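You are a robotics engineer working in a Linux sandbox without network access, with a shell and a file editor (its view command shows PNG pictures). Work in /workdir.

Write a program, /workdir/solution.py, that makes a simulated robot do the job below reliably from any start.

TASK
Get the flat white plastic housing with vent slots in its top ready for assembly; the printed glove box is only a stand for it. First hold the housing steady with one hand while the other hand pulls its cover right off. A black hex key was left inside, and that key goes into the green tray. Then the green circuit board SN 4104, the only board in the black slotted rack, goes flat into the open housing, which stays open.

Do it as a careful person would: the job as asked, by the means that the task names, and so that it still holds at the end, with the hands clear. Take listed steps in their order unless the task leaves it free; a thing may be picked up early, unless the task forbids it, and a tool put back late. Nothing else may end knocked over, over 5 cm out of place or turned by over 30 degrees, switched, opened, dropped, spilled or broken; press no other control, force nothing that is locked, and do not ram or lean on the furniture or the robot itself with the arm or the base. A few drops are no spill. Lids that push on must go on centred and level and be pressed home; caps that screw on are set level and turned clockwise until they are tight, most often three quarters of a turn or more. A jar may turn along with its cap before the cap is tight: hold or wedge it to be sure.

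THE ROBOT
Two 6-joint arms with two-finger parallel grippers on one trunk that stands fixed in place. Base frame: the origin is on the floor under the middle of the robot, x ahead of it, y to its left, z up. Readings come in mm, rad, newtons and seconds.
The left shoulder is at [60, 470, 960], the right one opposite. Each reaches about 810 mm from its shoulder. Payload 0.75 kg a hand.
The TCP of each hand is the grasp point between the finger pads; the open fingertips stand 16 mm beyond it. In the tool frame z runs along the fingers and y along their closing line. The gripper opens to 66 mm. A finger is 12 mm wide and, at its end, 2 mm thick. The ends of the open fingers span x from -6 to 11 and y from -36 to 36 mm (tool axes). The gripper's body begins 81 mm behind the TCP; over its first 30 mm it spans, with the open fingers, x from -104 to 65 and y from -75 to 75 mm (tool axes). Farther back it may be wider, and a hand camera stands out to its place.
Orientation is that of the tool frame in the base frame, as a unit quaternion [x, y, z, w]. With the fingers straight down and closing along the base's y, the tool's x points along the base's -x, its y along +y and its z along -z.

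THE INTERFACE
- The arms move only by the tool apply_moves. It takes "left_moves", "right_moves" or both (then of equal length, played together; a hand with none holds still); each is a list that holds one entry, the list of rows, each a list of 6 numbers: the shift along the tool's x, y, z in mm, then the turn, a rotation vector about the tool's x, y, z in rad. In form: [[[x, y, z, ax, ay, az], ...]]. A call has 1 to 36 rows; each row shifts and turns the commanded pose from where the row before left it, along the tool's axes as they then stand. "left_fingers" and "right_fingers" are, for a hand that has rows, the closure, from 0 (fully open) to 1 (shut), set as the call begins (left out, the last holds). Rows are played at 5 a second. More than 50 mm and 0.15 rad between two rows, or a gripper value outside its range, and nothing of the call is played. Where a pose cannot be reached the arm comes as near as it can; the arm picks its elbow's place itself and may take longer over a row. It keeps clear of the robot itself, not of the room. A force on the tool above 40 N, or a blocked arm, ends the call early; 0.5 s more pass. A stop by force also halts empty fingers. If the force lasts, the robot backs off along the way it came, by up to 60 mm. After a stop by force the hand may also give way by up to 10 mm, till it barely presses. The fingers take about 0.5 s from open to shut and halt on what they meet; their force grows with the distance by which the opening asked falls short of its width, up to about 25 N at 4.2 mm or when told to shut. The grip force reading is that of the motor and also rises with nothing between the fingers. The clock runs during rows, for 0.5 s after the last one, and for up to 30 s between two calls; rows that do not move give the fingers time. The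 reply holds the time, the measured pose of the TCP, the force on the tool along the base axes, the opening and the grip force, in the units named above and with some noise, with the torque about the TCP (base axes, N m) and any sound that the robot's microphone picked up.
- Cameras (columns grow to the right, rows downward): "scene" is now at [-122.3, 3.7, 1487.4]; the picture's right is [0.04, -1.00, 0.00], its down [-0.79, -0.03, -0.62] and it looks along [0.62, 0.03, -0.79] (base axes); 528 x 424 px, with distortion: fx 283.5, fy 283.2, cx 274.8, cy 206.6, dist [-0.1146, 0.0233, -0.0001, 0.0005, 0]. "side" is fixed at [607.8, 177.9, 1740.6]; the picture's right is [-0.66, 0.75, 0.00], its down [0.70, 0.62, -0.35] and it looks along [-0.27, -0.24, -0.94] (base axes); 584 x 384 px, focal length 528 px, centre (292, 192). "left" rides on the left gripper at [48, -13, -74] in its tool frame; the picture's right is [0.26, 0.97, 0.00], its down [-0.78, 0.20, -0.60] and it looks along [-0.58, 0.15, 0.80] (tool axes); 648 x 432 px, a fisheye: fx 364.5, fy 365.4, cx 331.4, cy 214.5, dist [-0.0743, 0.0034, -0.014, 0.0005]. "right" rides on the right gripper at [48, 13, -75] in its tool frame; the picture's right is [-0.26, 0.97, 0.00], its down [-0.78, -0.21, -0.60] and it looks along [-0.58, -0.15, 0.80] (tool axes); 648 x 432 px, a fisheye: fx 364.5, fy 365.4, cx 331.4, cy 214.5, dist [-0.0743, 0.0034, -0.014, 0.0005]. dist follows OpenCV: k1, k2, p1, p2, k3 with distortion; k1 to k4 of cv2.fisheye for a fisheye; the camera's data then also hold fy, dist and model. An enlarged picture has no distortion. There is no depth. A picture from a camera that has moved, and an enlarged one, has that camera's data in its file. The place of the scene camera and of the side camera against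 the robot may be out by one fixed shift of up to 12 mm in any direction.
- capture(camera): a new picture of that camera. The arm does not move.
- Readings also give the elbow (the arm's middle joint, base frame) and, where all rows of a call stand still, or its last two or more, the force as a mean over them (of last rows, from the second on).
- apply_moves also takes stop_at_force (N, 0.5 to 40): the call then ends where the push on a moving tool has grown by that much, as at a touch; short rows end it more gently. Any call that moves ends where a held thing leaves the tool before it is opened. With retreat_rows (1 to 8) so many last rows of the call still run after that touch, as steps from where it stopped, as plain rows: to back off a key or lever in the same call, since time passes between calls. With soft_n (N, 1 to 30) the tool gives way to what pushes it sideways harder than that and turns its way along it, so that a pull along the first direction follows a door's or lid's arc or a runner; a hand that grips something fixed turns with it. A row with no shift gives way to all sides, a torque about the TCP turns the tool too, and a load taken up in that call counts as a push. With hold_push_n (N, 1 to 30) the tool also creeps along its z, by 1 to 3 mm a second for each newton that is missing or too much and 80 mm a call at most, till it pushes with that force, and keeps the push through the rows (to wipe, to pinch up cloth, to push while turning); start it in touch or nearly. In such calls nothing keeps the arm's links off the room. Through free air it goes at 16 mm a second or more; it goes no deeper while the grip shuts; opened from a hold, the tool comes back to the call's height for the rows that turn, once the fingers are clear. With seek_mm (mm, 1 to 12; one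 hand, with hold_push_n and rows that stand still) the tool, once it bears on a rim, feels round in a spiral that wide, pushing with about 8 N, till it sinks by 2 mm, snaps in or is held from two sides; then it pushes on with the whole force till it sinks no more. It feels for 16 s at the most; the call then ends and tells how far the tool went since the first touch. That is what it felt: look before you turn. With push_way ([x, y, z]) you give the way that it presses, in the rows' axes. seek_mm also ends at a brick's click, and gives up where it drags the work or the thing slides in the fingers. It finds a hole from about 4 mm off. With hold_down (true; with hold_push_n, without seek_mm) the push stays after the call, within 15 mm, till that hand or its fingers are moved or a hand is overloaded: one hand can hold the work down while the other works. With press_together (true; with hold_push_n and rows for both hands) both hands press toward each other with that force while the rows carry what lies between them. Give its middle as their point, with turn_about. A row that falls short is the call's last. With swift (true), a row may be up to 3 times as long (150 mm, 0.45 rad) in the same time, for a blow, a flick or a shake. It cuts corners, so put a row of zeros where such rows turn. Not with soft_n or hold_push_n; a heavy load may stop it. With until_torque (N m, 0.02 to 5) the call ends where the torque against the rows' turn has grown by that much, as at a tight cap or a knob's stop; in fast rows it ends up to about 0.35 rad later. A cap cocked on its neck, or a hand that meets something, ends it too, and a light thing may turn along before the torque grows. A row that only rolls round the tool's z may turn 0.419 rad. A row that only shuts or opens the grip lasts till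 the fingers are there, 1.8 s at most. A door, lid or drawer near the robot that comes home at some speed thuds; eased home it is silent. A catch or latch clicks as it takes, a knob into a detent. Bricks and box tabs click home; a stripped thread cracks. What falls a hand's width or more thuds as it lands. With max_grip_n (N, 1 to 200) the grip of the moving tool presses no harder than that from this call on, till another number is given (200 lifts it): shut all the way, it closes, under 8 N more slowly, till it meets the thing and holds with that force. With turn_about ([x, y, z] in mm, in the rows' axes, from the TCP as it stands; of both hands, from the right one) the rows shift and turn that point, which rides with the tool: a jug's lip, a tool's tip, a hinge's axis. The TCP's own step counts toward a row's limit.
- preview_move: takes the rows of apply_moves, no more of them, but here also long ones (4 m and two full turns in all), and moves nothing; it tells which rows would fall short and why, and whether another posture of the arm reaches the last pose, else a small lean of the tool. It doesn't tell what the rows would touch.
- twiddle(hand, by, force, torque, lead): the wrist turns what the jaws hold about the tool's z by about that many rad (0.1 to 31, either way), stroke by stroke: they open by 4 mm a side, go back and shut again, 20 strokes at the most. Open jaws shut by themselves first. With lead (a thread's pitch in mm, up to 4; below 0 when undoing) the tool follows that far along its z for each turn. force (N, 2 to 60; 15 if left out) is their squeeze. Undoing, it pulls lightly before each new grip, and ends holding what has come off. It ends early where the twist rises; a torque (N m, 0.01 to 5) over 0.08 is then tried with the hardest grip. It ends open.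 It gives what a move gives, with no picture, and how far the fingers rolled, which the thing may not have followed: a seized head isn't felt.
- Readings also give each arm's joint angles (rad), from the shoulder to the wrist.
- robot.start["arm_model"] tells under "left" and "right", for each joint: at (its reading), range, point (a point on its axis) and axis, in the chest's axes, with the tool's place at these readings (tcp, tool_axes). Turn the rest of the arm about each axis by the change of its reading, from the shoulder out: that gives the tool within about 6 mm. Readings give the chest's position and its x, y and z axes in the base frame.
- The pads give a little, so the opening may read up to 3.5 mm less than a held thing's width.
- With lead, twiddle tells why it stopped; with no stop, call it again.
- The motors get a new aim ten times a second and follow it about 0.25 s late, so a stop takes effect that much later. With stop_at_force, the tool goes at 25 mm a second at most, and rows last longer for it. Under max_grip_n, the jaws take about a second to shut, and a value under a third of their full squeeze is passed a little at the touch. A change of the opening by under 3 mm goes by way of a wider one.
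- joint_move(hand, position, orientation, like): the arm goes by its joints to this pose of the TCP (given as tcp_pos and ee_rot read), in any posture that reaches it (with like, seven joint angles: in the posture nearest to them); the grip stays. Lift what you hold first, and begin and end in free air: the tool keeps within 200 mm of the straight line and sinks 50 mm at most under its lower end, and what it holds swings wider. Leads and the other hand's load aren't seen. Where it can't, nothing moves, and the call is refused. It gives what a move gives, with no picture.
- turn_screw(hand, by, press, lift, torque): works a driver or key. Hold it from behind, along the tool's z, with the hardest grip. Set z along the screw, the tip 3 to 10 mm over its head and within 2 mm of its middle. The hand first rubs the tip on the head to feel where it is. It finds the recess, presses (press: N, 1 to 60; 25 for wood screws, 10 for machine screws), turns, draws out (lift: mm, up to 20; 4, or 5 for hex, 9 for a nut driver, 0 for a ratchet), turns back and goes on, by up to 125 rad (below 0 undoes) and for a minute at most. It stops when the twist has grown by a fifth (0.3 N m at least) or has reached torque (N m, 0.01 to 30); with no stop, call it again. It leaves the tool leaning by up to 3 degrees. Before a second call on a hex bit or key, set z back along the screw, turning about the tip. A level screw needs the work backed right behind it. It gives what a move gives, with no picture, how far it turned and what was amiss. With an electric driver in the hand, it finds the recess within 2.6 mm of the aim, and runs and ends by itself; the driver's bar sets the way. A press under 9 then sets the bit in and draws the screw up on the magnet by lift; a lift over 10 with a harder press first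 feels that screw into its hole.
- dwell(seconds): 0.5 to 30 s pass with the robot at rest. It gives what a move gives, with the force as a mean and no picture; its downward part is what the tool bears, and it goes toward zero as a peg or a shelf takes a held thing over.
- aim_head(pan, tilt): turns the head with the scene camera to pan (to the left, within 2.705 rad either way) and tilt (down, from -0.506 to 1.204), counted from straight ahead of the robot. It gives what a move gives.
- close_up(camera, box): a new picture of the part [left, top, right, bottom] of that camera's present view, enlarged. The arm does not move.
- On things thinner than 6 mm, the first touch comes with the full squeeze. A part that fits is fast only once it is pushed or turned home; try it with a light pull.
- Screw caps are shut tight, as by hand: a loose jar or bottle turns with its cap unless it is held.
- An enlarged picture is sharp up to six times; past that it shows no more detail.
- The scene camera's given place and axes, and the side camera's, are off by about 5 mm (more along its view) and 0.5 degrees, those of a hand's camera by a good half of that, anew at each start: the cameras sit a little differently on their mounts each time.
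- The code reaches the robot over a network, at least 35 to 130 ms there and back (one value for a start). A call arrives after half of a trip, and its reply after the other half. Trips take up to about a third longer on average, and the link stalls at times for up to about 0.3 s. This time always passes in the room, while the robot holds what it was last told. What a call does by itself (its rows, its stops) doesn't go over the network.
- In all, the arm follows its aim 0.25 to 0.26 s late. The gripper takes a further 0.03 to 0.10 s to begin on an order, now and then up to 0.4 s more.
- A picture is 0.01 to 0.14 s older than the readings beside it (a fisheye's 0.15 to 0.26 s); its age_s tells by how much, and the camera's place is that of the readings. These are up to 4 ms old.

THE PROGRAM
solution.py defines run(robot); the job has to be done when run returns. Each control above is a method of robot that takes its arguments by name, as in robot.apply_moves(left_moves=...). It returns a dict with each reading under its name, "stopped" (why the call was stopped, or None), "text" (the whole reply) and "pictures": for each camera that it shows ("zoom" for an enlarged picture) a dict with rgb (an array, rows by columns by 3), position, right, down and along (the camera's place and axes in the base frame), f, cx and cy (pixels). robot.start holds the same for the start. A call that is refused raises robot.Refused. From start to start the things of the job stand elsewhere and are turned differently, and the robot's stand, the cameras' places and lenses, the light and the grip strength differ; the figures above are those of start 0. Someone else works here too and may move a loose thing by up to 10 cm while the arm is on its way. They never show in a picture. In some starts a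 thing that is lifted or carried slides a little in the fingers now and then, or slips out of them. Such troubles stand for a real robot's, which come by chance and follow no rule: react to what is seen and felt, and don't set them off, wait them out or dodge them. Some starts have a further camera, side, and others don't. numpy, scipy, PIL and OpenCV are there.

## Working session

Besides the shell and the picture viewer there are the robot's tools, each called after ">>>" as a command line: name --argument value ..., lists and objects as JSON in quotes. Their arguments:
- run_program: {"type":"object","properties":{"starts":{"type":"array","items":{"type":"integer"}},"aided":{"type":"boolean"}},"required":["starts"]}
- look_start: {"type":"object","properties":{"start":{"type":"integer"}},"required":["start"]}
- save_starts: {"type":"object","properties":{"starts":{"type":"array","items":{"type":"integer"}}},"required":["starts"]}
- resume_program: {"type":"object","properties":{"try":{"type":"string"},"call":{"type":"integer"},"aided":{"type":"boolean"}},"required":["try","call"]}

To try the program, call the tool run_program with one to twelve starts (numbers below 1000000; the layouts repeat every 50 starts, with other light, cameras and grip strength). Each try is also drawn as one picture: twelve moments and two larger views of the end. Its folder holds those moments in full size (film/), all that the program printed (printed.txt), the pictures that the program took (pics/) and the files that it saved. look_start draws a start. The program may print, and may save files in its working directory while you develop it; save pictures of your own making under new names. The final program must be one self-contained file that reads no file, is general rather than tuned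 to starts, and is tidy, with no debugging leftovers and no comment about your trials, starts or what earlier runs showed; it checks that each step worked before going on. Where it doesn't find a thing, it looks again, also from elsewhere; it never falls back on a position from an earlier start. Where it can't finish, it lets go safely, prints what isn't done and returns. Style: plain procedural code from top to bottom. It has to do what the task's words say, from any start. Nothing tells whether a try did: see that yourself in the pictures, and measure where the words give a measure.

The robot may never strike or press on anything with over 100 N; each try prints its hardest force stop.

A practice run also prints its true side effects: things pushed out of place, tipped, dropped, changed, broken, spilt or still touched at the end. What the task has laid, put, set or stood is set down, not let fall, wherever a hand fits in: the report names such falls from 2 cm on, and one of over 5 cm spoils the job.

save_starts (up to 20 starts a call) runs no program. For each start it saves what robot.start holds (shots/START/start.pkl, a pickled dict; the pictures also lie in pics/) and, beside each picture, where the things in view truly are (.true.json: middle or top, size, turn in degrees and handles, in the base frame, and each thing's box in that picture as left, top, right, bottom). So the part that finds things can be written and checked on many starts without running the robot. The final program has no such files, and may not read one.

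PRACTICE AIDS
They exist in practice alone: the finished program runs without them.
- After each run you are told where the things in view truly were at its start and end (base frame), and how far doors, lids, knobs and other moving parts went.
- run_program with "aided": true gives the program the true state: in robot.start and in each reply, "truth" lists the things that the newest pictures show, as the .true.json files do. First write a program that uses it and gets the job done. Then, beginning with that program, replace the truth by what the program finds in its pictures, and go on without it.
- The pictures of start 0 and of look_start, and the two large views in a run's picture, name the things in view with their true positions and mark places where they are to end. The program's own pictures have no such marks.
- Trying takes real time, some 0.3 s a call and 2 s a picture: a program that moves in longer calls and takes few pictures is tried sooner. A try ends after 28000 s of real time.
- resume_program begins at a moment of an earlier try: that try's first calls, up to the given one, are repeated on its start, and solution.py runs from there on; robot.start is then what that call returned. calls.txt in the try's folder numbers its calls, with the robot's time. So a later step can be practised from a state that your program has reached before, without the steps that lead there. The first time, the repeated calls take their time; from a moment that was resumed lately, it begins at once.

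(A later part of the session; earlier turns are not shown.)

```bash
cd /workdir; ls; wc -l src/*.py; cat mk.sh lg.sh; cat src/p0.py
```

```text
V.pkl
a.png
an1.py
an10.py
an11.py
an12.py
an13.py
an14.py
an15.py
an16.py
an17.py
an2.py
an3.py
an4.py
an5.py
an6.py
an7.py
an8.py
an8a.py
an9.py
b.png
core.py
exp.py
jl.py
jl2.py
kin.py
lg.sh
lib.py
lib0.py
m_scene.png
m_side.png
mk.sh
mos.py
pics
plot.py
runs
shots
solution.py
src
src_v1
start0
sv.py
tl.py
vis.py
   47 src/dev.py
   13 src/exp.py
   39 src/exp2.py
  328 src/p0.py
  376 src/p1.py
  122 src/p3.py
  396 src/p4.py
 1321 total
#!/bin/bash
cd /workdir/src; cat p0.py p1.py $(ls p2.py 2>/dev/null) p3.py $(ls p4.py 2>/dev/null) > ../core.py; cat ../core.py $1 dev.py > ../solution.py; cd ..; python3 -c "import solution"
#!/bin/bash
d=$(ls -d /workdir/runs/*_start$1 | tail -1); grep -v "close_up\|capture" $d/log.txt | sed 's/housing:/H/; s/cover:/C/; s/board:/B/; s/key:/K/; s/, /,/g; s/  */ /g; s/\[ /[/g; s/ \]/]/g' | cut -c1-${2:-170}
"""Opens the vented housing, puts the hex key into the green tray and lays the circuit board into the housing.

Lengths are in mm. A pose is a 4 x 4 matrix. A hand's pose has the tool's axes and lies midway between the fingertips.
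"""
import cv2
import numpy as np
from numpy.linalg import inv, norm
from scipy.ndimage import gaussian_filter1d, map_coordinates
from scipy.spatial.transform import Rotation

STATE = {}
ARMS = {}
X, Y, Z = np.eye(3)


# ---------------------------------------------------------------- geometry

def unit(vector):
    return np.asarray(vector, float) / norm(vector)


def turn(axis, degrees):
    return Rotation.from_rotvec(np.asarray(axis) * np.radians(degrees)).as_matrix()


def rotvec(matrix):
    return Rotation.from_matrix(matrix[:3, :3]).as_rotvec()


def pose(axes=np.eye(3), origin=(0, 0, 0)):
    return np.vstack([np.column_stack([axes[:3, :3], origin]), [0, 0, 0, 1]])


def at(frame, points):
    return np.asarray(points, float) @ frame[:3, :3].T + frame[:3, 3]


def shifted(frame, shift):
    return pose(frame, frame[:3, 3] + shift)


def heading(frame):
    return np.degrees(np.arctan2(frame[1, 0] - frame[0, 1], frame[0, 0] + frame[1, 1]))


def tilt(frame):
    return np.degrees(np.arccos(np.clip(frame[2, 2], -1, 1)))


def levelled(frame):
    return pose(turn(Z, heading(frame)), frame[:3, 3])


def between(start, end, step, angle_step):
    """Evenly spaced poses on the straight way from start (left out) to end."""
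    shift, spin = end[:3, 3] - start[:3, 3], rotvec(end @ inv(start))
    count = int(max(norm(shift) / step, norm(spin) / angle_step)) + 1
    return [pose(Rotation.from_rotvec(spin * part).as_matrix() @ start[:3, :3], start[:3, 3] + shift * part)
            for part in np.arange(1, count + 1) / count]


# ---------------------------------------------------------------- the arms

SIDE = {'left': -1, 'right': 1}
UPPER_ARM, UPPER_BEND, FOREARM = 305.94, 0.1974, 300.0
TIP = np.array([3.5, 0, 16])
WRIST_TO_TIP = TIP + [0, 0, 200]
FLANGE = np.array([[0, 0, 1.0], [0, 1, 0], [-1, 0, 0]])
JOINT_MIN = np.array([-3.054, -1.815, 0.035, -3.054, -1.833, -3.054])
JOINT_MAX = np.array([3.054, 1.222, 3.107, 3.054, 2.199, 3.054])
JOINT_PLAY = np.radians([[-0.15, 0, -0.32, -0.12, -0.25, -0.1], [0.15, 0.68, 0.36, 0.08, 0.05, 0.12]])
SHOULDER_LOAD = np.radians([-2.3, -0.76]) / 500
JOINT_SAG = np.radians([0, -0.6, 0, 0, 0, 0])
FULL_REACH = 596
OPENING = 66


def pointing(azimuth, pitch, roll=0):
    """Tool axes for fingers that point to azimuth and dip by pitch; at roll 0 the hand's camera is underneath."""
    return turn(Z, azimuth) @ turn(Y, pitch) @ turn(X, roll) @ FLANGE


def shoulder(hand):
    return np.array([60.0, -470.0 * SIDE[hand], 960.0])


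def forward(hand, joints):
    waist, lift, elbow, twist, bend, roll = np.degrees(joints)
    side = SIDE[hand]
    upper = turn(Z, side * waist) @ turn(Y, lift + np.degrees(UPPER_BEND))
    fore = turn(Z, side * waist) @ turn(Y, lift + elbow - 90)
    tool = fore @ turn(X, side * twist) @ turn(Y, bend) @ turn(X, side * roll) @ FLANGE
    return pose(tool, shoulder(hand) + upper @ Z * UPPER_ARM + fore @ X * FOREARM + tool @ WRIST_TO_TIP)


def inverse(hand, target, reach=FULL_REACH, margin=0.06):
    """The joint angles for a pose as the motors read it, or None where the arm can't take it."""
    wrist = at(target, -WRIST_TO_TIP) - shoulder(hand)
    span = norm(wrist)
    if not 200 < span < reach:
        return None
    waist = np.arctan2(wrist[1], wrist[0])
    lift = (np.arccos(wrist[2] / span) - UPPER_BEND
            - np.arccos((span ** 2 + UPPER_ARM ** 2 - FOREARM ** 2) / (2 * span * UPPER_ARM)))
    elbow = np.pi + UPPER_BEND - np.arccos((UPPER_ARM ** 2 + FOREARM ** 2 - span ** 2) / (2 * UPPER_ARM * FOREARM))
    rest = (turn(Z, np.degrees(waist)) @ turn(Y, np.degrees(lift + elbow) - 90)).T @ target[:3, :3] @ FLANGE.T
    side = SIDE[hand]
    joints = np.array([side * waist, lift, elbow, side * np.arctan2(rest[1, 0], -rest[2, 0]),
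                       np.arccos(np.clip(rest[0, 0], -1, 1)), side * np.arctan2(rest[0, 1], rest[0, 2])])
    inside = np.all(joints > JOINT_MIN + margin) and np.all(joints < JOINT_MAX - margin)
    return joints if inside and joints[4] > 3 * margin else None


def read_pose(hand):
    reply = STATE['reply']
    tool = pose(Rotation.from_quat(reply[hand + '_ee_rot']).as_matrix(), reply[hand + '_tcp_pos'])
    return pose(tool, at(tool, TIP))


def read_joints(hand):
    joints = inverse(hand, read_pose(hand), UPPER_ARM + FOREARM, 0)
    return np.delete(STATE['reply'][hand + '_joint angles'], 2) if joints is None else joints


def opening(hand):
    return STATE['reply'][hand + '_opening']


def hand_pose(hand):
    """Where the hand is: the motors' reading, corrected by what its camera has shown."""
    read, arm = read_pose(hand), ARMS[hand]
    return pose(arm['twist'] @ read[:3, :3], read[:3, 3] + arm['offset'])


def tip(hand):
    return hand_pose(hand)[:3, 3]


def as_read(hand, target):
    return pose(ARMS[hand]['twist'].T @ target[:3, :3], target[:3, 3] - ARMS[hand]['offset'])


def solve(hand, target, reach=FULL_REACH, margin=0.06):
    return inverse(hand, as_read(hand, target), reach, margin)


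def strain(hand, *targets):
    """How far the arm has to stretch beyond its comfortable reach for these poses; infinite where it can't."""
    if any(solve(hand, target, FULL_REACH - 5, 0.15) is None for target in targets):
        return np.inf
    return max(0, *(norm(at(as_read(hand, target), -WRIST_TO_TIP) - shoulder(hand)) - 520 for target in targets))


def hand_points(width=OPENING):
    """Points on the outside of the fingers, their rail and the cameras, in the hand's frame."""
    fingers = [[x, side * y, -back] for back in (0, 4, 8, 13, 18, 24, 31, 39, 48, 58, 70) for side in (-1, 1)
               for x in (-4.85 - 0.34 * back, 4.85 + 0.2 * back) for y in (width / 2, width / 2 + 1.9 + 0.42 * back)]
    rail = [[x, y, -97] for x in (-20, 20) for y in (-75, 75)]
    cameras = [[x, y, z] for x, z in ((-126, -130), (-111, -104), (-65, -100), (65, -97)) for y in (-30, 30)]
    return np.array(fingers + rail + cameras)


def collides(points, boxes):
    """Whether a point lies in one of the boxes (frame, x0, x1, y0, y1, top), which reach down to the ground."""
    for frame, x0, x1, y0, y1, top in boxes:
        x, y, z = at(inv(frame), points).T
        if np.any((x0 < x) & (x < x1) & (y0 < y) & (y < y1) & (z < top)):
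            return True
    return False


def first_reachable(hand, options, reach=FULL_REACH - 8, extras=()):
    """The first pose that the arm takes with room to spare, also when shifted by each of extras."""
    for option in options:
        if all(solve(hand, shifted(option, extra), reach, 0.15) is not None for extra in (0, *extras)):
            return option
    return None


def leads(hand, joints):
    """How far each joint trails its order while its angle falls (first row) and while it grows (second row)."""
    lever = norm((at(forward(hand, joints), -WRIST_TO_TIP / 2) - shoulder(hand))[:2])
    trailing = JOINT_PLAY.copy()
    trailing[:, 1] += ARMS[hand]['stiction'] + lever * SHOULDER_LOAD
    return trailing


def drive(hand, path, width=None, pressing=False, rest=1):
    """Plays a list of joint angles, each joint led by its friction. Returns False after a stop.

    A free move teaches the shoulder's friction. From one pressing call to the next the path goes on from the last
    aim, so what the hand is short of stays as force.
    """
    arm = ARMS[hand]
    joints = arm['aim'] if pressing and arm['loaded'] else read_joints(hand)
    last, rows, driven = forward(hand, arm['order']), [], False
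    if path and arm['loaded'] and not pressing:
        arm['order'] = joints + np.clip(arm['order'] - joints, *leads(hand, joints))
    for following in path:
        way = (following > joints).astype(int)
        going = np.abs(following - joints) > np.radians(np.where(way == arm['way'], 0.02, 0.07))
        arm['way'] = np.where(going, way, arm['way'])
        arm['order'] = np.where(going, following + leads(hand, following)[way, range(6)], arm['order'])
        joints, driven = np.where(going, following, joints), driven or going[1]
        for frame in between(last, forward(hand, arm['order']), 45, 0.14):
            step = pose(origin=TIP) @ inv(last) @ frame @ pose(origin=-TIP)
            rows.append([*map(float, step[:3, 3]), *map(float, rotvec(step))])
            last = frame
    if path:
        arm.update(aim=joints, loaded=pressing)
    if width is not None:
        arm['closure'] = float(1 - width / OPENING)
    rows += [[0.0] * 6] * rest
    for first in range(0, len(rows), 36):
        STATE['reply'] = STATE['robot'].apply_moves(
            **{hand + '_moves': [rows[first:first + 36]], hand + '_fingers': arm['closure']})
        STATE['heard'] += [line for line in STATE['reply']['text'].splitlines() if line.startswith('heard')]
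        if STATE['reply']['stopped']:
            arm.update(order=read_joints(hand), aim=read_joints(hand), loaded=True)
            return False
    if driven and not pressing:
        aimed, read = forward(hand, joints)[:3, 3], read_pose(hand)[:3, 3]
        too_high = (read - aimed)[2] / max(norm((aimed - shoulder(hand))[:2]), 300)
        arm['stiction'][arm['way'][1]] += np.clip(0.5 * too_high, -0.005, 0.005)
        arm['stiction'] = np.clip(arm['stiction'], -0.015, 0.015)
    return True


def straight_path(hand, start, target, step):
    """The joint angles along a straight way, or None where the arm can't follow it."""
    path = [solve(hand, frame, FULL_REACH + 4, 0.02) for frame in between(start, target, step, step / 250)]
    if any(joints is None for joints in path) or np.abs(np.diff(path, axis=0)).max(initial=0) > 0.35:
        return None
    return path


def joint_path(hand, target, floor, body):
    """A way by the joints, arched as far as it takes to keep the points of body above floor."""
    start, goal = read_joints(hand), solve(hand, target)
    if goal is None:
        return None
    parts = np.linspace(0, 1, int(np.abs(goal - start).max() / 0.07) + 3)[1:, None]
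    floor = min(floor, at(target, body)[:, 2].min() - 5, at(hand_pose(hand), body)[:, 2].min() - 5)
    for rise in np.arange(0, 0.8, 0.05):
        path = start + (goal - start) * parts - rise * np.sin(np.pi * parts) * [0, 1, 0, 0, 0, 0]
        if min(at(forward(hand, joints), body)[:, 2].min() for joints in path) + ARMS[hand]['offset'][2] > floor:
            break
    return list(path)


def follow(hand, path, target, width=None, pressing=False):
    if path is None:
        raise RuntimeError(f'the {hand} arm cannot reach {target[:3, 3].round()}')
    return drive(hand, path, width, pressing)


def move(hand, target, step=25, tolerance=np.inf, width=None):
    """A straight move through free air, repeated till the hand is within tolerance (one for all axes, or three)."""
    for _ in range(7):
        done = follow(hand, straight_path(hand, hand_pose(hand), target, step), target, width)
        if done and np.all(np.abs(tip(hand) - target[:3, 3]) < tolerance):
            return
    if norm(tip(hand) - target[:3, 3]) > 8:
        raise RuntimeError(f'the {hand} hand is held up on its way')


def shift_hand(hand, shift, step=15):
    """Moves by as much of the shift as the arm reaches."""
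    for part in (1, 0.8, 0.6, 0.4, 0.2):
        target = shifted(hand_pose(hand), part * np.asarray(shift))
        if straight_path(hand, hand_pose(hand), target, step) is not None:
            return move(hand, target, step)


def travel(hand, target, width=None, load=np.zeros((0, 3)), step=25):
    """A move up, across above all that stands on the bench, and down; load has the corners of a held thing."""
    body, floor = np.vstack([hand_points(), load]), STATE['floor']
    if (norm(at(target, body) - at(hand_pose(hand), body), axis=1).max() < 70
            and straight_path(hand, hand_pose(hand), target, step) is not None):
        return move(hand, target, step, width=width)
    rise = floor - at(hand_pose(hand), body)[:, 2].min()
    if rise > 3:
        shift_hand(hand, Z * rise, step)
    rise = max(0, floor - at(target, body)[:, 2].min())
    above = first_reachable(hand, [shifted(target, Z * rise * part) for part in (1, 0.7, 0.4)], FULL_REACH - 4)
    above = target if above is None else above
    for _ in range(4):
        path = straight_path(hand, hand_pose(hand), above, step) if len(load) else None
        if follow(hand, path or joint_path(hand, above, floor, body), above, width):
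            return move(hand, target, step) if rise > 0 else None
    raise RuntimeError(f'the {hand} hand is held up on its way')


def aimed_pose(hand):
    arm = ARMS[hand]
    aimed = forward(hand, arm['aim']) if arm['loaded'] else read_pose(hand)
    return pose(arm['twist'] @ aimed[:3, :3], aimed[:3, 3] + arm['offset'])


def lag(hand):
    """How far a pressing hand is short of its aim."""
    return aimed_pose(hand)[:3, 3] - tip(hand)


def press_to(hand, target, step=10, width=None):
    """A straight move of the aim, for a hand that may touch something. Returns False after a stop."""
    return follow(hand, straight_path(hand, aimed_pose(hand), target, step), target, width, pressing=True)


def nudge(hand, shift):
    return press_to(hand, shifted(aimed_pose(hand), shift))


def lower_onto(hand, target, beyond):
    """Goes down to the target, and up to beyond farther, till the hand is borne. Returns its height above the target."""
    free = press_to(hand, shifted(target, Z * 1.5), 4)
    while free and lag(hand)[2] > -2.5 and aimed_pose(hand)[2, 3] > target[2, 3] - beyond:
        free = nudge(hand, -2 * Z)
    if lag(hand)[2] < -2:
        nudge(hand, -Z * (lag(hand)[2] + 1.5))
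    return tip(hand)[2] - target[2, 3]


def set_fingers(hand, width, rest=5):
    for _ in range(3):
        if drive(hand, [], width, rest=rest):
            break
    return opening(hand)
```

```bash
cd /workdir; cat src/p1.py
```

```text
# ---------------------------------------------------------------- pictures

def project(camera, points):
    x, y, z = at(inv(camera['pose']), np.atleast_2d(points)).T
    k = camera.get('dist')
    if camera.get('model') == 'fisheye':
        radius = np.hypot(x, y) + 1e-9
        angle = np.arctan2(radius, z)
        scale = angle * np.polyval([k[3], k[2], k[1], k[0], 1], np.minimum(angle, 1.2) ** 2) / radius
    else:
        scale = 1 / np.maximum(z, 1e-3)
        if k is not None:
            scale = scale * np.polyval([k[4], k[1], k[0], 1], np.minimum((x * x + y * y) * scale ** 2, 2.5))
    return np.column_stack([camera['cx'] + camera['f'] * x * scale,
                            camera['cy'] + camera.get('fy', camera['f']) * y * scale])


def as_camera(picture):
    axes = np.column_stack([picture['right'], picture['down'], picture['along']])
    return dict(picture, pose=pose(axes, picture['position']), grey=picture['rgb'].astype(np.float32).mean(2))


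def placed(name, camera):
    """The camera at its present place; that of a hand follows from the hand's corrected pose."""
    return dict(camera, pose=hand_pose(name) @ ARMS[name]['mount']) if name in ARMS else camera


def capture(name):
    STATE['lenses'][name] = as_camera(STATE['robot'].capture(camera=name)['pictures'][name])
    return placed(name, STATE['lenses'][name])


def close_up(name, centre, radius):
    """An enlarged picture of what lies within radius of centre, or None if that is out of view."""
    lens = placed(name, STATE['lenses'][name])
    middle = project(lens, centre)[0]
    half = lens['f'] * np.arctan(radius / norm(centre - lens['pose'][:3, 3]))
    size = np.array(lens['rgb'].shape[1::-1])
    box = np.concatenate([np.clip(middle - half, 0, size), np.clip(middle + half, 0, size)])
    if min(box[2:] - box[:2]) < 20:
        return None
    reply = STATE['robot'].close_up(camera=name, box=[int(edge) for edge in box])
    return placed(name, as_camera(reply['pictures']['zoom']))


def plan_view(camera, frame, half, scale, layer='grey'):
    """The picture redrawn on the frame's xy plane, scale pixels to the mm: rows along its x, columns along its y."""
    steps = (np.arange(int(2 * half * scale)) + 0.5) / scale - half
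    x, y = np.meshgrid(steps, steps, indexing='ij')
    pixels = project(camera, at(frame, np.column_stack([x.ravel(), y.ravel(), 0 * x.ravel()])))
    return cv2.remap(camera[layer], np.clip(pixels, -9, 9999).astype(np.float32).reshape(*x.shape, 2), None,
                     cv2.INTER_LINEAR)


def plan_points(frame, half, scale, cells):
    cells = np.atleast_2d(cells)
    return at(frame, np.column_stack([(cells + 0.5) / scale - half, np.zeros(len(cells))]))


def disc(pixels):
    return cv2.getStructuringElement(cv2.MORPH_ELLIPSE, (int(pixels) | 1,) * 2)


# ---------------------------------------------------------------- fitting a thing's edges to a picture

def edge(start, end, bright, step=3.0, trim=0.0):
    """Samples of a straight edge: point, direction, and the side that is brighter."""
    start, end = np.array(start, float), np.array(end, float)
    length, way = norm(end - start), unit(end - start)
    along = np.linspace(trim, length - trim, int((length - 2 * trim) / step) + 2)
    return np.column_stack([start + along[:, None] * way, np.tile([*way, *bright], (len(along), 1))])


def rectangle(x0, x1, y0, y1, z, inside, step, trim):
    """The edges of a rectangle that is brighter (inside 1) or darker (-1) than its surroundings."""
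    sides = [([x0, y0, z], [x0, y1, z], X), ([x1, y0, z], [x1, y1, z], -X),
             ([x0, y0, z], [x1, y0, z], Y), ([x0, y1, z], [x1, y1, z], -Y)]
    return np.vstack([edge(a, b, inside * way, step, min(trim, norm(np.subtract(b, a)) / 2.2)) for a, b, way in sides])


def seek_edges(camera, frame, edges, reach, either=False):
    """Looks across each sample for the strongest step in brightness within reach (mm)."""
    pixels = project(camera, at(frame, edges[:, :3]))
    along = project(camera, at(frame, edges[:, :3] + 0.1 * edges[:, 3:6])) - pixels
    along /= norm(along, axis=1, keepdims=True) + 1e-12
    across = along[:, ::-1] * [-1, 1]
    per_mm = 10 * ((project(camera, at(frame, edges[:, :3] + 0.1 * edges[:, 6:9])) - pixels) * across).sum(1)
    across *= np.sign(per_mm)[:, None]
    span = np.clip(reach * np.abs(per_mm), 1.5, 40)[:, None]
    steps = np.arange(-np.ceil(span.max()) - 2, np.ceil(span.max()) + 2.1, 0.5)
    lines = pixels[:, None] + steps[None, :, None] * across[:, None]
    profile = sum(map_coordinates(camera['grey'], (lines + aside * along[:, None]).T[::-1], order=1, cval=np.nan).T
                  for aside in (-1.5, 0, 1.5)) / 3
    slope = np.nan_to_num(2 * gaussian_filter1d(profile, 1.6, axis=1, order=1))
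    slope = np.where(np.reshape(either, (-1, 1)), np.abs(slope), slope)
    peaks = (slope >= np.roll(slope, 1, 1)) & (slope >= np.roll(slope, -1, 1)) & (np.abs(steps) <= span)
    best = np.clip(np.where(peaks, slope * (1 - 0.5 * (steps / span) ** 2), 0).argmax(1), 1, len(steps) - 2)
    before, top, after = (slope[np.arange(len(edges)), best + i] for i in (-1, 0, 1))
    offset = steps[best] + 0.25 * (before - after) / np.minimum(before - 2 * top + after, -1e-9)
    seen = peaks[np.arange(len(edges)), best] & (top > 1.2) & (np.abs(per_mm) > 0.25)
    return pixels + offset[:, None] * across, across, seen


def fit_pose(camera, frame, points, pixels, across, spread, stiffness):
    """Moves the frame till its points show at the pixels, measured across; stiffness holds back turns and shifts."""
    moved = np.zeros(6)
    for _ in range(6):
        world = at(frame, points)
        shown = project(camera, world)
        miss = ((pixels - shown) * across).sum(1)
        slope = np.column_stack([((project(camera, world + 0.01 * way) - shown) * across).sum(1) * 100
                                 for way in (X, Y, Z)])
        jacobian = np.hstack([np.cross(world - frame[:3, 3], slope), slope])
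        weight = 1 / (1 + (miss / spread) ** 2) ** 2
        change = np.linalg.solve(jacobian.T @ (jacobian * weight[:, None]) + np.diag(stiffness),
                                 jacobian.T @ (weight * miss) - stiffness * moved)
        moved += change
        frame = pose(Rotation.from_rotvec(change[:3]).as_matrix() @ frame[:3, :3], frame[:3, 3] + change[3:])
    return frame, miss


FREE = np.array([30, 30, 30, 1e-3, 1e-3, 1e-3])
HARDLY_TURNED = np.array([1e4, 1e4, 1e4, 0.05, 0.05, 0.05])


def fit_edges(camera, frame, edges, reaches, stiffness=FREE, either=False):
    """Refines a pose by its edges. Returns it with the share of the samples that lie on an edge."""
    for reach in reaches:
        pixels, across, seen = seek_edges(camera, frame, edges, reach, either)
        if seen.sum() < 12:
            return frame, 0.0
        per_mm = camera['f'] / norm(frame[:3, 3] - camera['pose'][:3, 3])
        frame, miss = fit_pose(camera, frame, edges[seen, :3], pixels[seen], across[seen],
                               max(0.4, 0.25 * reach * per_mm), stiffness)
    return frame, float((np.abs(miss) < max(1.0, 0.3 * per_mm)).sum() / len(edges))


def contrast(camera, frame, edges, shifts, limit):
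    """For each shift of the frame, the mean step in brightness over its edges."""
    sides = []
    for side in (1, -1):
        points = at(frame, edges[:, :3] + side * edges[:, 6:9])[None] + shifts[:, None]
        pixels = project(camera, points.reshape(-1, 3))
        sides.append(map_coordinates(camera['grey'], pixels.T[::-1], order=1, cval=np.nan).reshape(len(shifts), -1))
    return np.clip(np.nan_to_num(sides[0] - sides[1]), -limit / 3, limit).mean(1)


def ridges(view, scale, width):
    """How much brighter each pixel is than the ground beside it, for things narrower than width."""
    grey = cv2.GaussianBlur(view.astype(np.float32).min(2), (0, 0), 0.5 * scale)
    return cv2.morphologyEx(grey, cv2.MORPH_TOPHAT, disc(width * scale))


def match_boxes(camera, plane, half, scale, features, boxes, headings):
    """Where on the plane a pattern of boxes (x0, x1, y0, y1, z, colour) matches the features best: score and pose."""
    layers = cv2.GaussianBlur(features(plan_view(camera, plane, half, scale, 'rgb'), scale), (0, 0), 1.5 * scale)
    sight = at(inv(plane), camera['pose'][:3, 3])
    results = []
    for angle in headings:
        corners = [np.array([[x0, y0, z], [x0, y1, z], [x1, y1, z], [x1, y0, z]]) @ turn(Z, angle).T
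                   - z * sight / sight[2] for x0, x1, y0, y1, z, _ in boxes]
        middle = int((np.abs(corners).max() + 4) * scale)
        pattern = np.zeros((2 * middle + 1, 2 * middle + 1, *layers.shape[2:]), np.uint8)
        for box, points in zip(boxes, corners):
            cv2.fillConvexPoly(pattern, (16 * (points[:, 1::-1] * scale + middle)).astype(np.int32), box[5], shift=4)
        pattern = cv2.GaussianBlur(pattern.astype(np.float32), (0, 0), 1.5 * scale)
        scores = cv2.matchTemplate(layers, pattern, cv2.TM_CCOEFF_NORMED)
        scores[cv2.matchTemplate(layers, pattern, cv2.TM_CCOEFF) < 0.02 * pattern.var() * pattern.size] = 0
        cell = np.add(np.unravel_index(scores.argmax(), scores.shape), middle)
        results.append((scores.max(), pose(plane[:3, :3] @ turn(Z, angle), plan_points(plane, half, scale, cell)[0])))
    return max(results, key=lambda result: result[0])


# ---------------------------------------------------------------- the hand's own fingers

FINGER_EDGES = np.vstack([line for side in (-1, 1) for line in (
    edge([-6.1, side * 33.2, -4], [-17, side * 36.05, -36], [-0.5, -0.8 * side, 0], 2),
    edge([5.45, side * 36, -3], [10, side * 45.25, -25], [0.7, 0, 0.7], 2),
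    edge([-3, side * 32.95, 0], [3, side * 32.95, 0], [0, -0.9 * side, 0.4], 1.5))])


def calibrate_mount(hand, picture):
    """Sets the camera's place on the hand by where the open fingers show. Tells whether they showed well."""
    camera = dict(picture, pose=ARMS[hand]['mount'], grey=60 * np.log(picture['grey'] + 15))
    steps = np.arange(-8, 8.1, 0.8)
    shifts = np.array([[a, b, c] for a in steps for b in steps for c in np.arange(-9, 9.1, 1.5)])
    shifts = shifts @ camera['pose'][:3, :3].T
    fingers = pose(origin=shifts[contrast(camera, pose(), FINGER_EDGES, shifts, 30).argmax()])
    fingers, share = fit_edges(camera, fingers, FINGER_EDGES, (1.5, 1, 0.7), HARDLY_TURNED)
    if share > 0.85:
        ARMS[hand]['mount'] = inv(fingers) @ camera['pose']
    return share > 0.85


# ---------------------------------------------------------------- the cover

HALF_DEPTH, HALF_WIDTH, WALL = 64.0, 71.5, 4.0
TRAY_HEIGHT, TRAY_FLOOR, RACK_HEIGHT = 25.0, 4.0, 60.0
RIM_Z, FLOOR_Z, STAND_Z, BENCH_Z = -6.0, -30.0, -34.0, -100.0
SLOT_ENDS = np.array([[x, y, 0] for y in np.arange(-30, 31, 6) for x in (-5, 45)])
SLOT_EDGES = np.vstack([rectangle(-5, 45, y - 1, y + 1, 0, -1, 6, 2) for y in SLOT_ENDS[::2, 1]])
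COVER_EDGES = np.vstack([SLOT_EDGES, rectangle(-63.5, 63.5, -71, 71, -0.7, 1, 4, 6)])


def find_slot_ends(camera, plane, half, scale=2):
    """The ends of eleven evenly spaced thin dark bars on a bright ground, or None."""
    view = cv2.GaussianBlur(plan_view(camera, plane, half, scale), (0, 0), 0.45 * scale)
    ground = cv2.morphologyEx(view, cv2.MORPH_CLOSE, disc(5 * scale))
    for level in (0.06, 0.03, 0.1, 0.015):
        dark = (ground - view > level * ground) & (ground > 90)
        _, labels, stats, _ = cv2.connectedComponentsWithStats(dark.astype(np.uint8))
        bars = []
        for label in np.flatnonzero((stats[:, 4] > 30 * scale ** 2) & (stats[:, 4] < 300 * scale ** 2)):
            cells = np.argwhere(labels == label)
            spread, ways = np.linalg.eigh(np.cov(cells.T / scale))
            way = ways[:, 1] * np.sign(ways[0, 1] + 1e-9)
            along = (cells - cells.mean(0)) @ way
            if 36 < np.ptp(along) / scale < 68 and spread[0] < 2.2:
                bars.append(plan_points(plane, half, scale, cells.mean(0) + np.outer([along.min(), along.max()], way)))
        for bar in bars:
            way = unit(bar[1] - bar[0])
            offsets = np.mean(bars, 1) - bar.mean(0)
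            aside = offsets @ np.cross(plane[:3, 2], way)
            row = np.flatnonzero((np.abs(offsets @ way) < 12) & (aside > -1) & (aside < 78))
            row = row[np.argsort(aside[row])]
            if len(row) == 11 and np.ptp(np.diff(aside[row])) < 2.5:
                return np.array(bars)[row].reshape(-1, 3)
    return None


def find_cover(camera, guess, half=140):
    """The pose of the middle of the cover's top, by its vent slots and outline, or None."""
    ends = None if camera is None else find_slot_ends(camera, guess, half)
    if ends is None:
        return None
    way = unit((ends[1::2] - ends[::2]).mean(0))
    axes = np.column_stack([way, np.cross(guess[:3, 2], way), guess[:3, 2]])
    cover = pose(axes, ends.mean(0) - axes @ SLOT_ENDS.mean(0))
    cover, _ = fit_pose(camera, cover, np.tile(SLOT_ENDS, (2, 1)), np.tile(project(camera, ends), (2, 1)),
                        np.repeat(np.eye(2), len(ends), 0), 1e3, FREE * 10)
    cover, share = fit_edges(camera, cover, SLOT_EDGES, (2, 1.2))
    return fit_edges(camera, cover, COVER_EDGES, (2.5, 1.5, 1))[0] if share > 0.4 else None


# ---------------------------------------------------------------- the open housing

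RIM_EDGES = rectangle(WALL - HALF_DEPTH, HALF_DEPTH - WALL, WALL - HALF_WIDTH, HALF_WIDTH - WALL, RIM_Z, -1, 3, 8)
ON_THE_LEVEL = np.array([1e9, 1e9, 300, 0.05, 0.05, 1e5])


def find_right_wall(camera, housing):
    """The housing's pose by the inner edge of the wall that the pushed cover has laid bare, or None."""
    edges = RIM_EDGES[RIM_EDGES[:, 7] < 0]
    shifts = np.outer(np.arange(-10, 10.1, 0.5), housing[:3, 1])
    housing = shifted(housing, shifts[contrast(camera, housing, edges, shifts, 60).argmax()])
    housing, share = fit_edges(camera, housing, edges, (2.5, 1.5, 1), ON_THE_LEVEL + [0, 0, 0, 1e3, 0, 0])
    return housing if share > 0.35 else None


OUTER_RIM_EDGES = rectangle(0.3 - HALF_DEPTH, HALF_DEPTH - 0.3, 0.3 - HALF_WIDTH, HALF_WIDTH - 0.3, RIM_Z, 1, 3, 8)
RIM_BOXES = [(-HALF_DEPTH, HALF_DEPTH, -HALF_WIDTH, HALF_WIDTH, 0, 200),
             (WALL - HALF_DEPTH, HALF_DEPTH - WALL, WALL - HALF_WIDTH, HALF_WIDTH - WALL, 0, 0)]


def rim_features(view, scale):
    return 8 * np.minimum(ridges(view, scale, 8), 25) * (view.min(2) > 110)


def find_rim(camera, guess, slack, stiffness=FREE):
    """The open housing's pose by its rim, within slack of the guess, or None."""
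    if camera is None:
        return None
    headings = np.arange(-6, 7, 2) if slack < 50 else np.arange(-45, 46, 3)
    score, rim = match_boxes(camera, shifted(guess, Z * RIM_Z), 95 + slack, 1, rim_features, RIM_BOXES, headings)
    edges = np.vstack([RIM_EDGES, OUTER_RIM_EDGES])
    housing, _ = fit_edges(camera, shifted(rim, -Z * RIM_Z), edges, (4, 3), np.maximum(stiffness, HARDLY_TURNED / 10))
    housing, share = fit_edges(camera, housing, edges, (3, 2, 1.5, 1), stiffness)
    STATE['dbg'] = score, share
    return housing if score > 0.3 and share > 0.3 else None


# ---------------------------------------------------------------- the key, the tray and room on the bench

def find_key(camera, floor, within):
    """The pose of the point on the key's long arm beside its centre of mass (x runs along that arm), or None."""
    half, scale = max(within) + 10, 2
    plane = shifted(floor, Z * 2.5)
    view = cv2.GaussianBlur(plan_view(camera, plane, half, scale, 'rgb').max(2).astype(np.float32), (0, 0), 1)
    dark = view < 0.65 * cv2.morphologyEx(view, cv2.MORPH_CLOSE, disc(14 * scale))
    _, labels, stats, _ = cv2.connectedComponentsWithStats(dark.astype(np.uint8))
    for label in np.argsort(-stats[:, 4]):
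        points = (np.argwhere(labels == label) + 0.5) / scale - half
        if not 350 < len(points) / scale ** 2 < 1300 or np.any(np.abs(points.mean(0)) > within):
            continue
        bands = []
        for angle in range(180):
            aside = points @ turn(Z, angle)[:2, 1]
            counts = np.convolve(np.bincount((2 * (aside - aside.min())).astype(int)), np.ones(14), 'same')
            bands.append((counts.max(), angle, aside.min() + counts.argmax() / 2))
        _, angle, middle = max(bands)
        along, aside = (points @ turn(Z, angle)[:2, :2]).T
        arm = np.abs(aside - middle) < 5
        if 70 < np.ptp(along[arm]) < 115 and arm.mean() > 0.6:
            way = angle + 180 * (along[arm].mean() < along.mean())
            return plane @ pose(turn(Z, way), turn(Z, angle) @ [along.mean(), aside[arm].mean(), 0])
    return None


def greenness(view):
    red, green, blue = cv2.GaussianBlur(view.astype(np.float32), (0, 0), 1).transpose(2, 0, 1)
    return (green - np.maximum(red, blue)) / (green + 20)


def find_tray(camera, plane, half):
    """The pose of the middle of the green tray's rim, taken to lie in the plane, or None."""
    green = greenness(plan_view(camera, plane, half, 1, 'rgb')) > 0.2
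    green = cv2.morphologyEx(green.astype(np.uint8), cv2.MORPH_CLOSE, disc(9))
    _, labels, stats, _ = cv2.connectedComponentsWithStats(green)
    for label in 1 + np.argsort(-stats[1:, 4])[:3]:
        middle, size, angle = cv2.minAreaRect(np.argwhere(labels == label))
        STATE['dbg'] = size, stats[label, 4]
        if 120 < min(size) and max(size) < 195 and stats[label, 4] > 11000:
            return pose(plane[:3, :3] @ turn(Z, angle), plan_points(plane, half, 1, middle)[0])
    return None


def bench_room(camera, plane, half, scale):
    """For each cell of the plan view, how far the bare bench reaches round it. The plane's origin is on the bench."""
    view = cv2.GaussianBlur(plan_view(camera, plane, half, scale, 'rgb').astype(np.float32), (0, 0), 2.5 * scale)
    smooth = (cv2.morphologyEx(np.log(view + 20), cv2.MORPH_GRADIENT, disc(3)).max(2) < 0.06) & (view.min(2) > 50)
    _, labels = cv2.connectedComponents(smooth.astype(np.uint8), connectivity=4)
    near = norm(np.indices(smooth.shape) / scale - half, axis=0) < 220
    bench = labels == np.bincount(labels[near & smooth], minlength=2).argmax()
    bench = cv2.morphologyEx(bench.astype(np.uint8), cv2.MORPH_CLOSE, disc(14 * scale))
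    return cv2.distanceTransform(np.pad(bench, 1), cv2.DIST_L2, 5)[1:-1, 1:-1] / scale


# ---------------------------------------------------------------- the circuit board

BOARD_DEPTH, BOARD_WIDTH, BOARD_THICKNESS = 55.0, 62.5, 1.6
BOARD_OUTLINE = rectangle(-BOARD_DEPTH, BOARD_DEPTH, -BOARD_WIDTH, BOARD_WIDTH, 0, 1, 4, 9)
SHIELDS = [(-46.1, -15.7, y - 17.06, y + 17.06) for y in (-22, 18.06)]
SHIELD_WINDOWS = [(x, x + 12.05, y, y + 13.9) for x0, _, y0, _ in SHIELDS
                  for x in (x0 + 2.1, x0 + 16.25) for y in (y0 + 2.1, y0 + 18.1)]
LABEL = (-10.8, -1.6, -40.1, -9.9)
CAN_EDGES = np.array([[x + 3.2 * way[0], y + 3.2 * way[1], 11, *np.cross(Z, way), *-way]
                      for x, y in ((12, 36), (35, 43), (15, -46)) for way in turn(Z[None] * np.arange(8)[:, None], 45) @ X])
BOARD_EDGES = np.vstack([BOARD_OUTLINE, CAN_EDGES, rectangle(*LABEL, 0, 1, 3, 1.5)]
                        + [rectangle(*shield, 3.8, 1, 3, 2) for shield in SHIELDS]
                        + [rectangle(*window, 3.8, -1, 4, 3) for window in SHIELD_WINDOWS])
BOARD_BOXES = ([(*shield, 4, (200, 0)) for shield in SHIELDS] + [(*window, 4, (0, 0)) for window in SHIELD_WINDOWS]
               + [(*LABEL, 0, (150, 0)), (-32, -8, 45, 54, 5, (200, 0)),
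                  (3, 19, 7.5, 16.5, 8, (0, 250)), (4.5, 21.5, -10, -2, 8, (0, 250))])


def board_features(view, scale):
    red, green, blue = view.astype(np.float32).transpose(2, 0, 1)
    yellow = np.clip((np.minimum(red, green) - blue) / (green + 30) - 0.15, 0, 0.35) / 0.35
    return np.dstack([2 * np.minimum(ridges(view, scale, 13), 100), 250 * yellow])


def find_board(camera, guess, half, rises=(0,), headings=range(0, 360, 8), stiffness=FREE):
    """The pose of the middle of the board's top, by its shield frames, label and yellow capacitors, or None."""
    if camera is None:
        return None
    score, board = max((match_boxes(camera, guess @ pose(origin=Z * rise), half, 0.8, board_features, BOARD_BOXES,
                                    headings) for rise in rises), key=lambda result: result[0])
    sight = unit(board[:3, 3] - camera['pose'][:3, 3]) * norm(board[:3, 3] - camera['pose'][:3, 3]) / 30
    score, board = max((match_boxes(camera, shifted(board, step * sight), 90, 1.2, board_features, BOARD_BOXES,
                                    range(-4, 5, 2)) for step in range(-2, 3)), key=lambda result: result[0])
    either = np.arange(len(BOARD_EDGES)) < len(BOARD_OUTLINE)
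    board, share = fit_edges(camera, board, BOARD_EDGES, (2.5, 2.5, 2, 1.2, 1.2), stiffness, either)
    STATE['dbg'] = score, share
    return board if score > 0.4 and share > 0.3 else None
```

```bash
cd /workdir; cat src/p3.py src/exp.py src/dev.py
```

```text
# ---------------------------------------------------------------- looking round

def set_up(robot):
    STATE.update(robot=robot, reply=robot.start, heard=[], floor=shoulder('left')[2],
                 lenses={name: as_camera(picture) for name, picture in robot.start['pictures'].items()})
    for hand in SIDE:
        joints = read_joints(hand)
        ARMS[hand] = dict(order=joints + JOINT_SAG, aim=joints, way=np.zeros(6, int), stiction=np.zeros(2), loaded=False, closure=0.0,
                          twist=np.eye(3), offset=np.zeros(3), mount=inv(read_pose(hand)) @ STATE['lenses'][hand]['pose'])


def park(hand):
    travel(hand, pose(pointing(0, 90), [230, -560 * SIDE[hand], 1120]))


def calibrate_hand(hand):
    """Looks at the open fingers, from further places if the ground behind them is too dark."""
    park(hand)
    brightest = 0
    for ahead, inward in ((0, 0), (40, -60), (40, 90), (80, 200)):
        move(hand, pose(pointing(0, 90), [230 + ahead, (inward - 560) * SIDE[hand], 1120]), width=OPENING)
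        picture = capture(hand)
        brightest = np.maximum(brightest, picture['grey'])
        if calibrate_mount(hand, dict(picture, grey=brightest)):
            park(hand)
            return
    raise RuntimeError(f'the {hand} camera does not show its fingers')


def survey_housing():
    """Enlarges the brightest patches within reach till one shows the vent slots."""
    plane = pose(origin=[430, 0, shoulder('left')[2] - 60])
    for head_tilt in (0.85, 0.7, 1.0):
        STATE['robot'].aim_head(pan=0.0, tilt=head_tilt)
        whiteness = cv2.blur(plan_view(capture('scene'), plane, 300, 0.25, 'rgb').min(2).astype(np.float32), (24, 24))
        for _ in range(6):
            cell = np.unravel_index(whiteness.argmax(), whiteness.shape)
            guess = pose(origin=plan_points(plane, 300, 0.25, np.array(cell))[0])
            cover = find_cover(close_up('scene', guess[:3, 3], 140), guess)
            if cover is not None:
                return levelled(cover)
            cv2.circle(whiteness, cell[::-1], 28, 0, -1)
    raise RuntimeError('the housing with its vent slots is not in sight')


def scene_close_up(centre, radius):
    """Turns the head to a place and enlarges it."""
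    way = centre - STATE['lenses']['scene']['pose'][:3, 3]
    STATE['robot'].aim_head(pan=float(np.arctan2(way[1], way[0])), tilt=float(np.arctan2(-way[2], norm(way[:2]))))
    capture('scene')
    return close_up('scene', centre, radius)


def survey_tray(housing):
    for aside, half in ((270, 260), (100, 520)):
        plane = shifted(housing, [0, aside, BENCH_Z + TRAY_HEIGHT / 2])
        tray = find_tray(scene_close_up(plane[:3, 3], half), plane, half)
        if tray is not None:
            return shifted(tray, Z * TRAY_HEIGHT / 2)
    raise RuntimeError('the green tray is not in sight')


def survey_board(housing):
    """The board's pose by the scene camera, looked for ever more widely on the right hand's side, or None."""
    for ahead, aside, half in ((30, -290, 280), (0, -100, 280), (0, -480, 280)):
        plane = shifted(housing, [ahead, aside, BENCH_Z + RACK_HEIGHT / 2])
        camera = scene_close_up(plane[:3, 3], half)
        board = find_board(camera, plane, half + 30)
        if board is not None:
            return board, camera
    raise RuntimeError('the circuit board is not in sight')


def view_poses(hand, axes, target, floor):
    """Hand poses with these axes, above floor, from which the camera sees the target past the fingers."""
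    for aside in (0, -14, 14, -26, 26):
        for ahead in (17, 10, 26, 36):
            for distance in (200, 170, 150, 230, 260):
                sight = axes @ unit([-np.tan(np.radians(ahead)), np.tan(np.radians(aside - 7 * SIDE[hand])), 1])
                view = pose(axes, target - distance * sight - axes @ ARMS[hand]['mount'][:3, 3])
                if view[2, 3] > floor:
                    yield view


def go_to_view(hand, axes, target, floor, width=OPENING, load=np.zeros((0, 3))):
    for reach in (570, FULL_REACH - 6):
        view = first_reachable(hand, view_poses(hand, axes[:3, :3], target, floor), reach)
        if view is not None:
            return travel(hand, view, width, load)
    raise RuntimeError(f'the {hand} hand cannot get a view of {target.round()}')


def level_by(hand, seen, height=None, known_heading=None):
    """Corrects the hand's readings by a thing that lies level. Returns the thing's pose after that."""
    arm, tip = ARMS[hand], hand_pose(hand)[:3, 3]
    axes = turn(Z, heading(seen) if known_heading is None else known_heading)
    origin = tip + axes @ seen[:3, :3].T @ (seen[:3, 3] - tip)
    arm['twist'] = axes @ seen[:3, :3].T @ arm['twist']
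    if height is not None:
        arm['offset'] = arm['offset'] + Z * (height - origin[2])
        origin[2] = height
    return pose(axes, origin)


def wall_axes(pitch, lean):
    """Fingers astride a wall that runs along x, dipping by pitch in its plane and leaning across it; camera on top."""
    return turn(X, lean) @ pointing(0, pitch, 180)


def lowest_corner(axes):
    return 4.85 * abs(axes[2, 0])


def housing_boxes(housing, margin=3):
    """The open housing's walls and its stand, as boxes."""
    x, y = HALF_DEPTH + margin, HALF_WIDTH + margin
    thick, top = WALL + 2 * margin, RIM_Z + margin
    return [(housing, -x, thick - x, -y, y, top), (housing, x - thick, x, -y, y, top),
            (housing, -x, x, -y, thick - y, top), (housing, -x, x, y - thick, y, top),
            (housing, -x - 20, x + 20, -y - 70, y + 70, STAND_Z + 2)]


def run(robot):
    set_up(robot)
    for hand in SIDE: calibrate_hand(hand)
    housing=open_housing(survey_housing())
    park('left'); tray=survey_tray(housing)
    WATCH[1]='hex key'
    held=pick_key(housing); print('held',held is not None)
    place_key(held,tray); park('left')
    WATCH[1]='circuit board'
    move_board(housing); park('right')
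    keep('end',scene_close_up(housing[:3,3]+Y*130,250))


import sys, pickle, traceback, time
np.set_printoptions(precision=1,suppress=True,linewidth=220)
TRUTH={}; SAVED=[]
def upd(r):
    for t in r.get('truth',[]): TRUTH[t['name']]=t
def tr(*names):
    return ' '.join(f"{n.split()[-1]}:{[int(v) for v in TRUTH[n]['centre']]}/{TRUTH[n]['yaw']:.0f}/{TRUTH[n]['tilt']}" for n in names if n in TRUTH)
def fmt(T): return None if T is None else f'{T[:3,3]} h{heading(T):.1f} t{tilt(T):.1f}'
WATCH=['board housing','housing cover']
class Spy:
    def __init__(s,r): s.r=r; s.start=r.start; s.Refused=r.Refused; s.n=0; upd(r.start)
    def __getattr__(s,name):
        def f(**k):
            r=getattr(s.r,name)(**k); s.n+=1; upd(r)
            if name in('capture','close_up'): print(f'#{s.n}',name,k)
            return r
        return f
_drive=drive
JL=[]
def drive(hand,path,width=None,pressing=False,rest=1):
    q0=read_joints(hand); o0=ARMS[hand]['order'].copy()
    n=len(STATE['heard']); ok=_drive(hand,path,width,pressing,rest); r=STATE['reply']
    span=norm(at(read_pose(hand),-WRIST_TO_TIP)-shoulder(hand))
    print(f"#{STATE['robot'].n} {r['time_s']:.0f}s {hand[0]}{'P' if pressing else ''} n{len(path)} {tip(hand)} lag{forward(hand,ARMS[hand]['aim'])[:3,3]-read_pose(hand)[:3,3]} d{span:.0f} F{norm(r[hand+'_force']):.0f} op{opening(hand)}/{r[hand+'_finger_force']:.0f}",tr(*WATCH),*STATE['heard'][n:],(r['stopped'] or '')[:90],'REACH' if 'out of reach' in r['text'] else '')
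    JL.append(dict(hand=hand,raw=np.delete(r[hand+'_joint angles'],2),q0=q0,o0=o0,q=read_joints(hand),o=ARMS[hand]['order'].copy(),aim=ARMS[hand]['aim'].copy(),way=ARMS[hand]['way'].copy(),n=len(path),p=pressing,ok=ok))
    return ok
def keep(tag,camera,**k):
    SAVED.append(dict(tag=tag,cam={a:b for a,b in camera.items() if a!='grey'},truth=dict(TRUTH),hands={h:hand_pose(h) for h in ARMS},**k))
def _wrap(name):
    f=globals()[name]
    def g(camera,*a,**k):
        r=f(camera,*a,**k)
        if camera is not None:
            T=r if isinstance(r,np.ndarray) and r.shape==(4,4) else None
            print('  ',len(SAVED),name,fmt(T) if T is not None else r); keep(name,camera,seen=T,args=a,result=r)
        return r
    globals()[name]=g
for _n in [n for n in list(globals()) if n.startswith('find_') and n not in ('find_slot_ends',)]: _wrap(_n)
_run=run
def run(robot):
    out=sys.stdout; sys.stdout=open('log.txt','w'); t=time.time()
    try: _run(Spy(robot))
    except Exception: traceback.print_exc(file=sys.stdout); print(traceback.format_exc()[-300:],file=out)
    finally:
        print('real time',time.time()-t); sys.stdout.close(); sys.stdout=out; pickle.dump(SAVED,open('saved.pkl','wb')); pickle.dump(JL,open('jl.pkl','wb'))
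```

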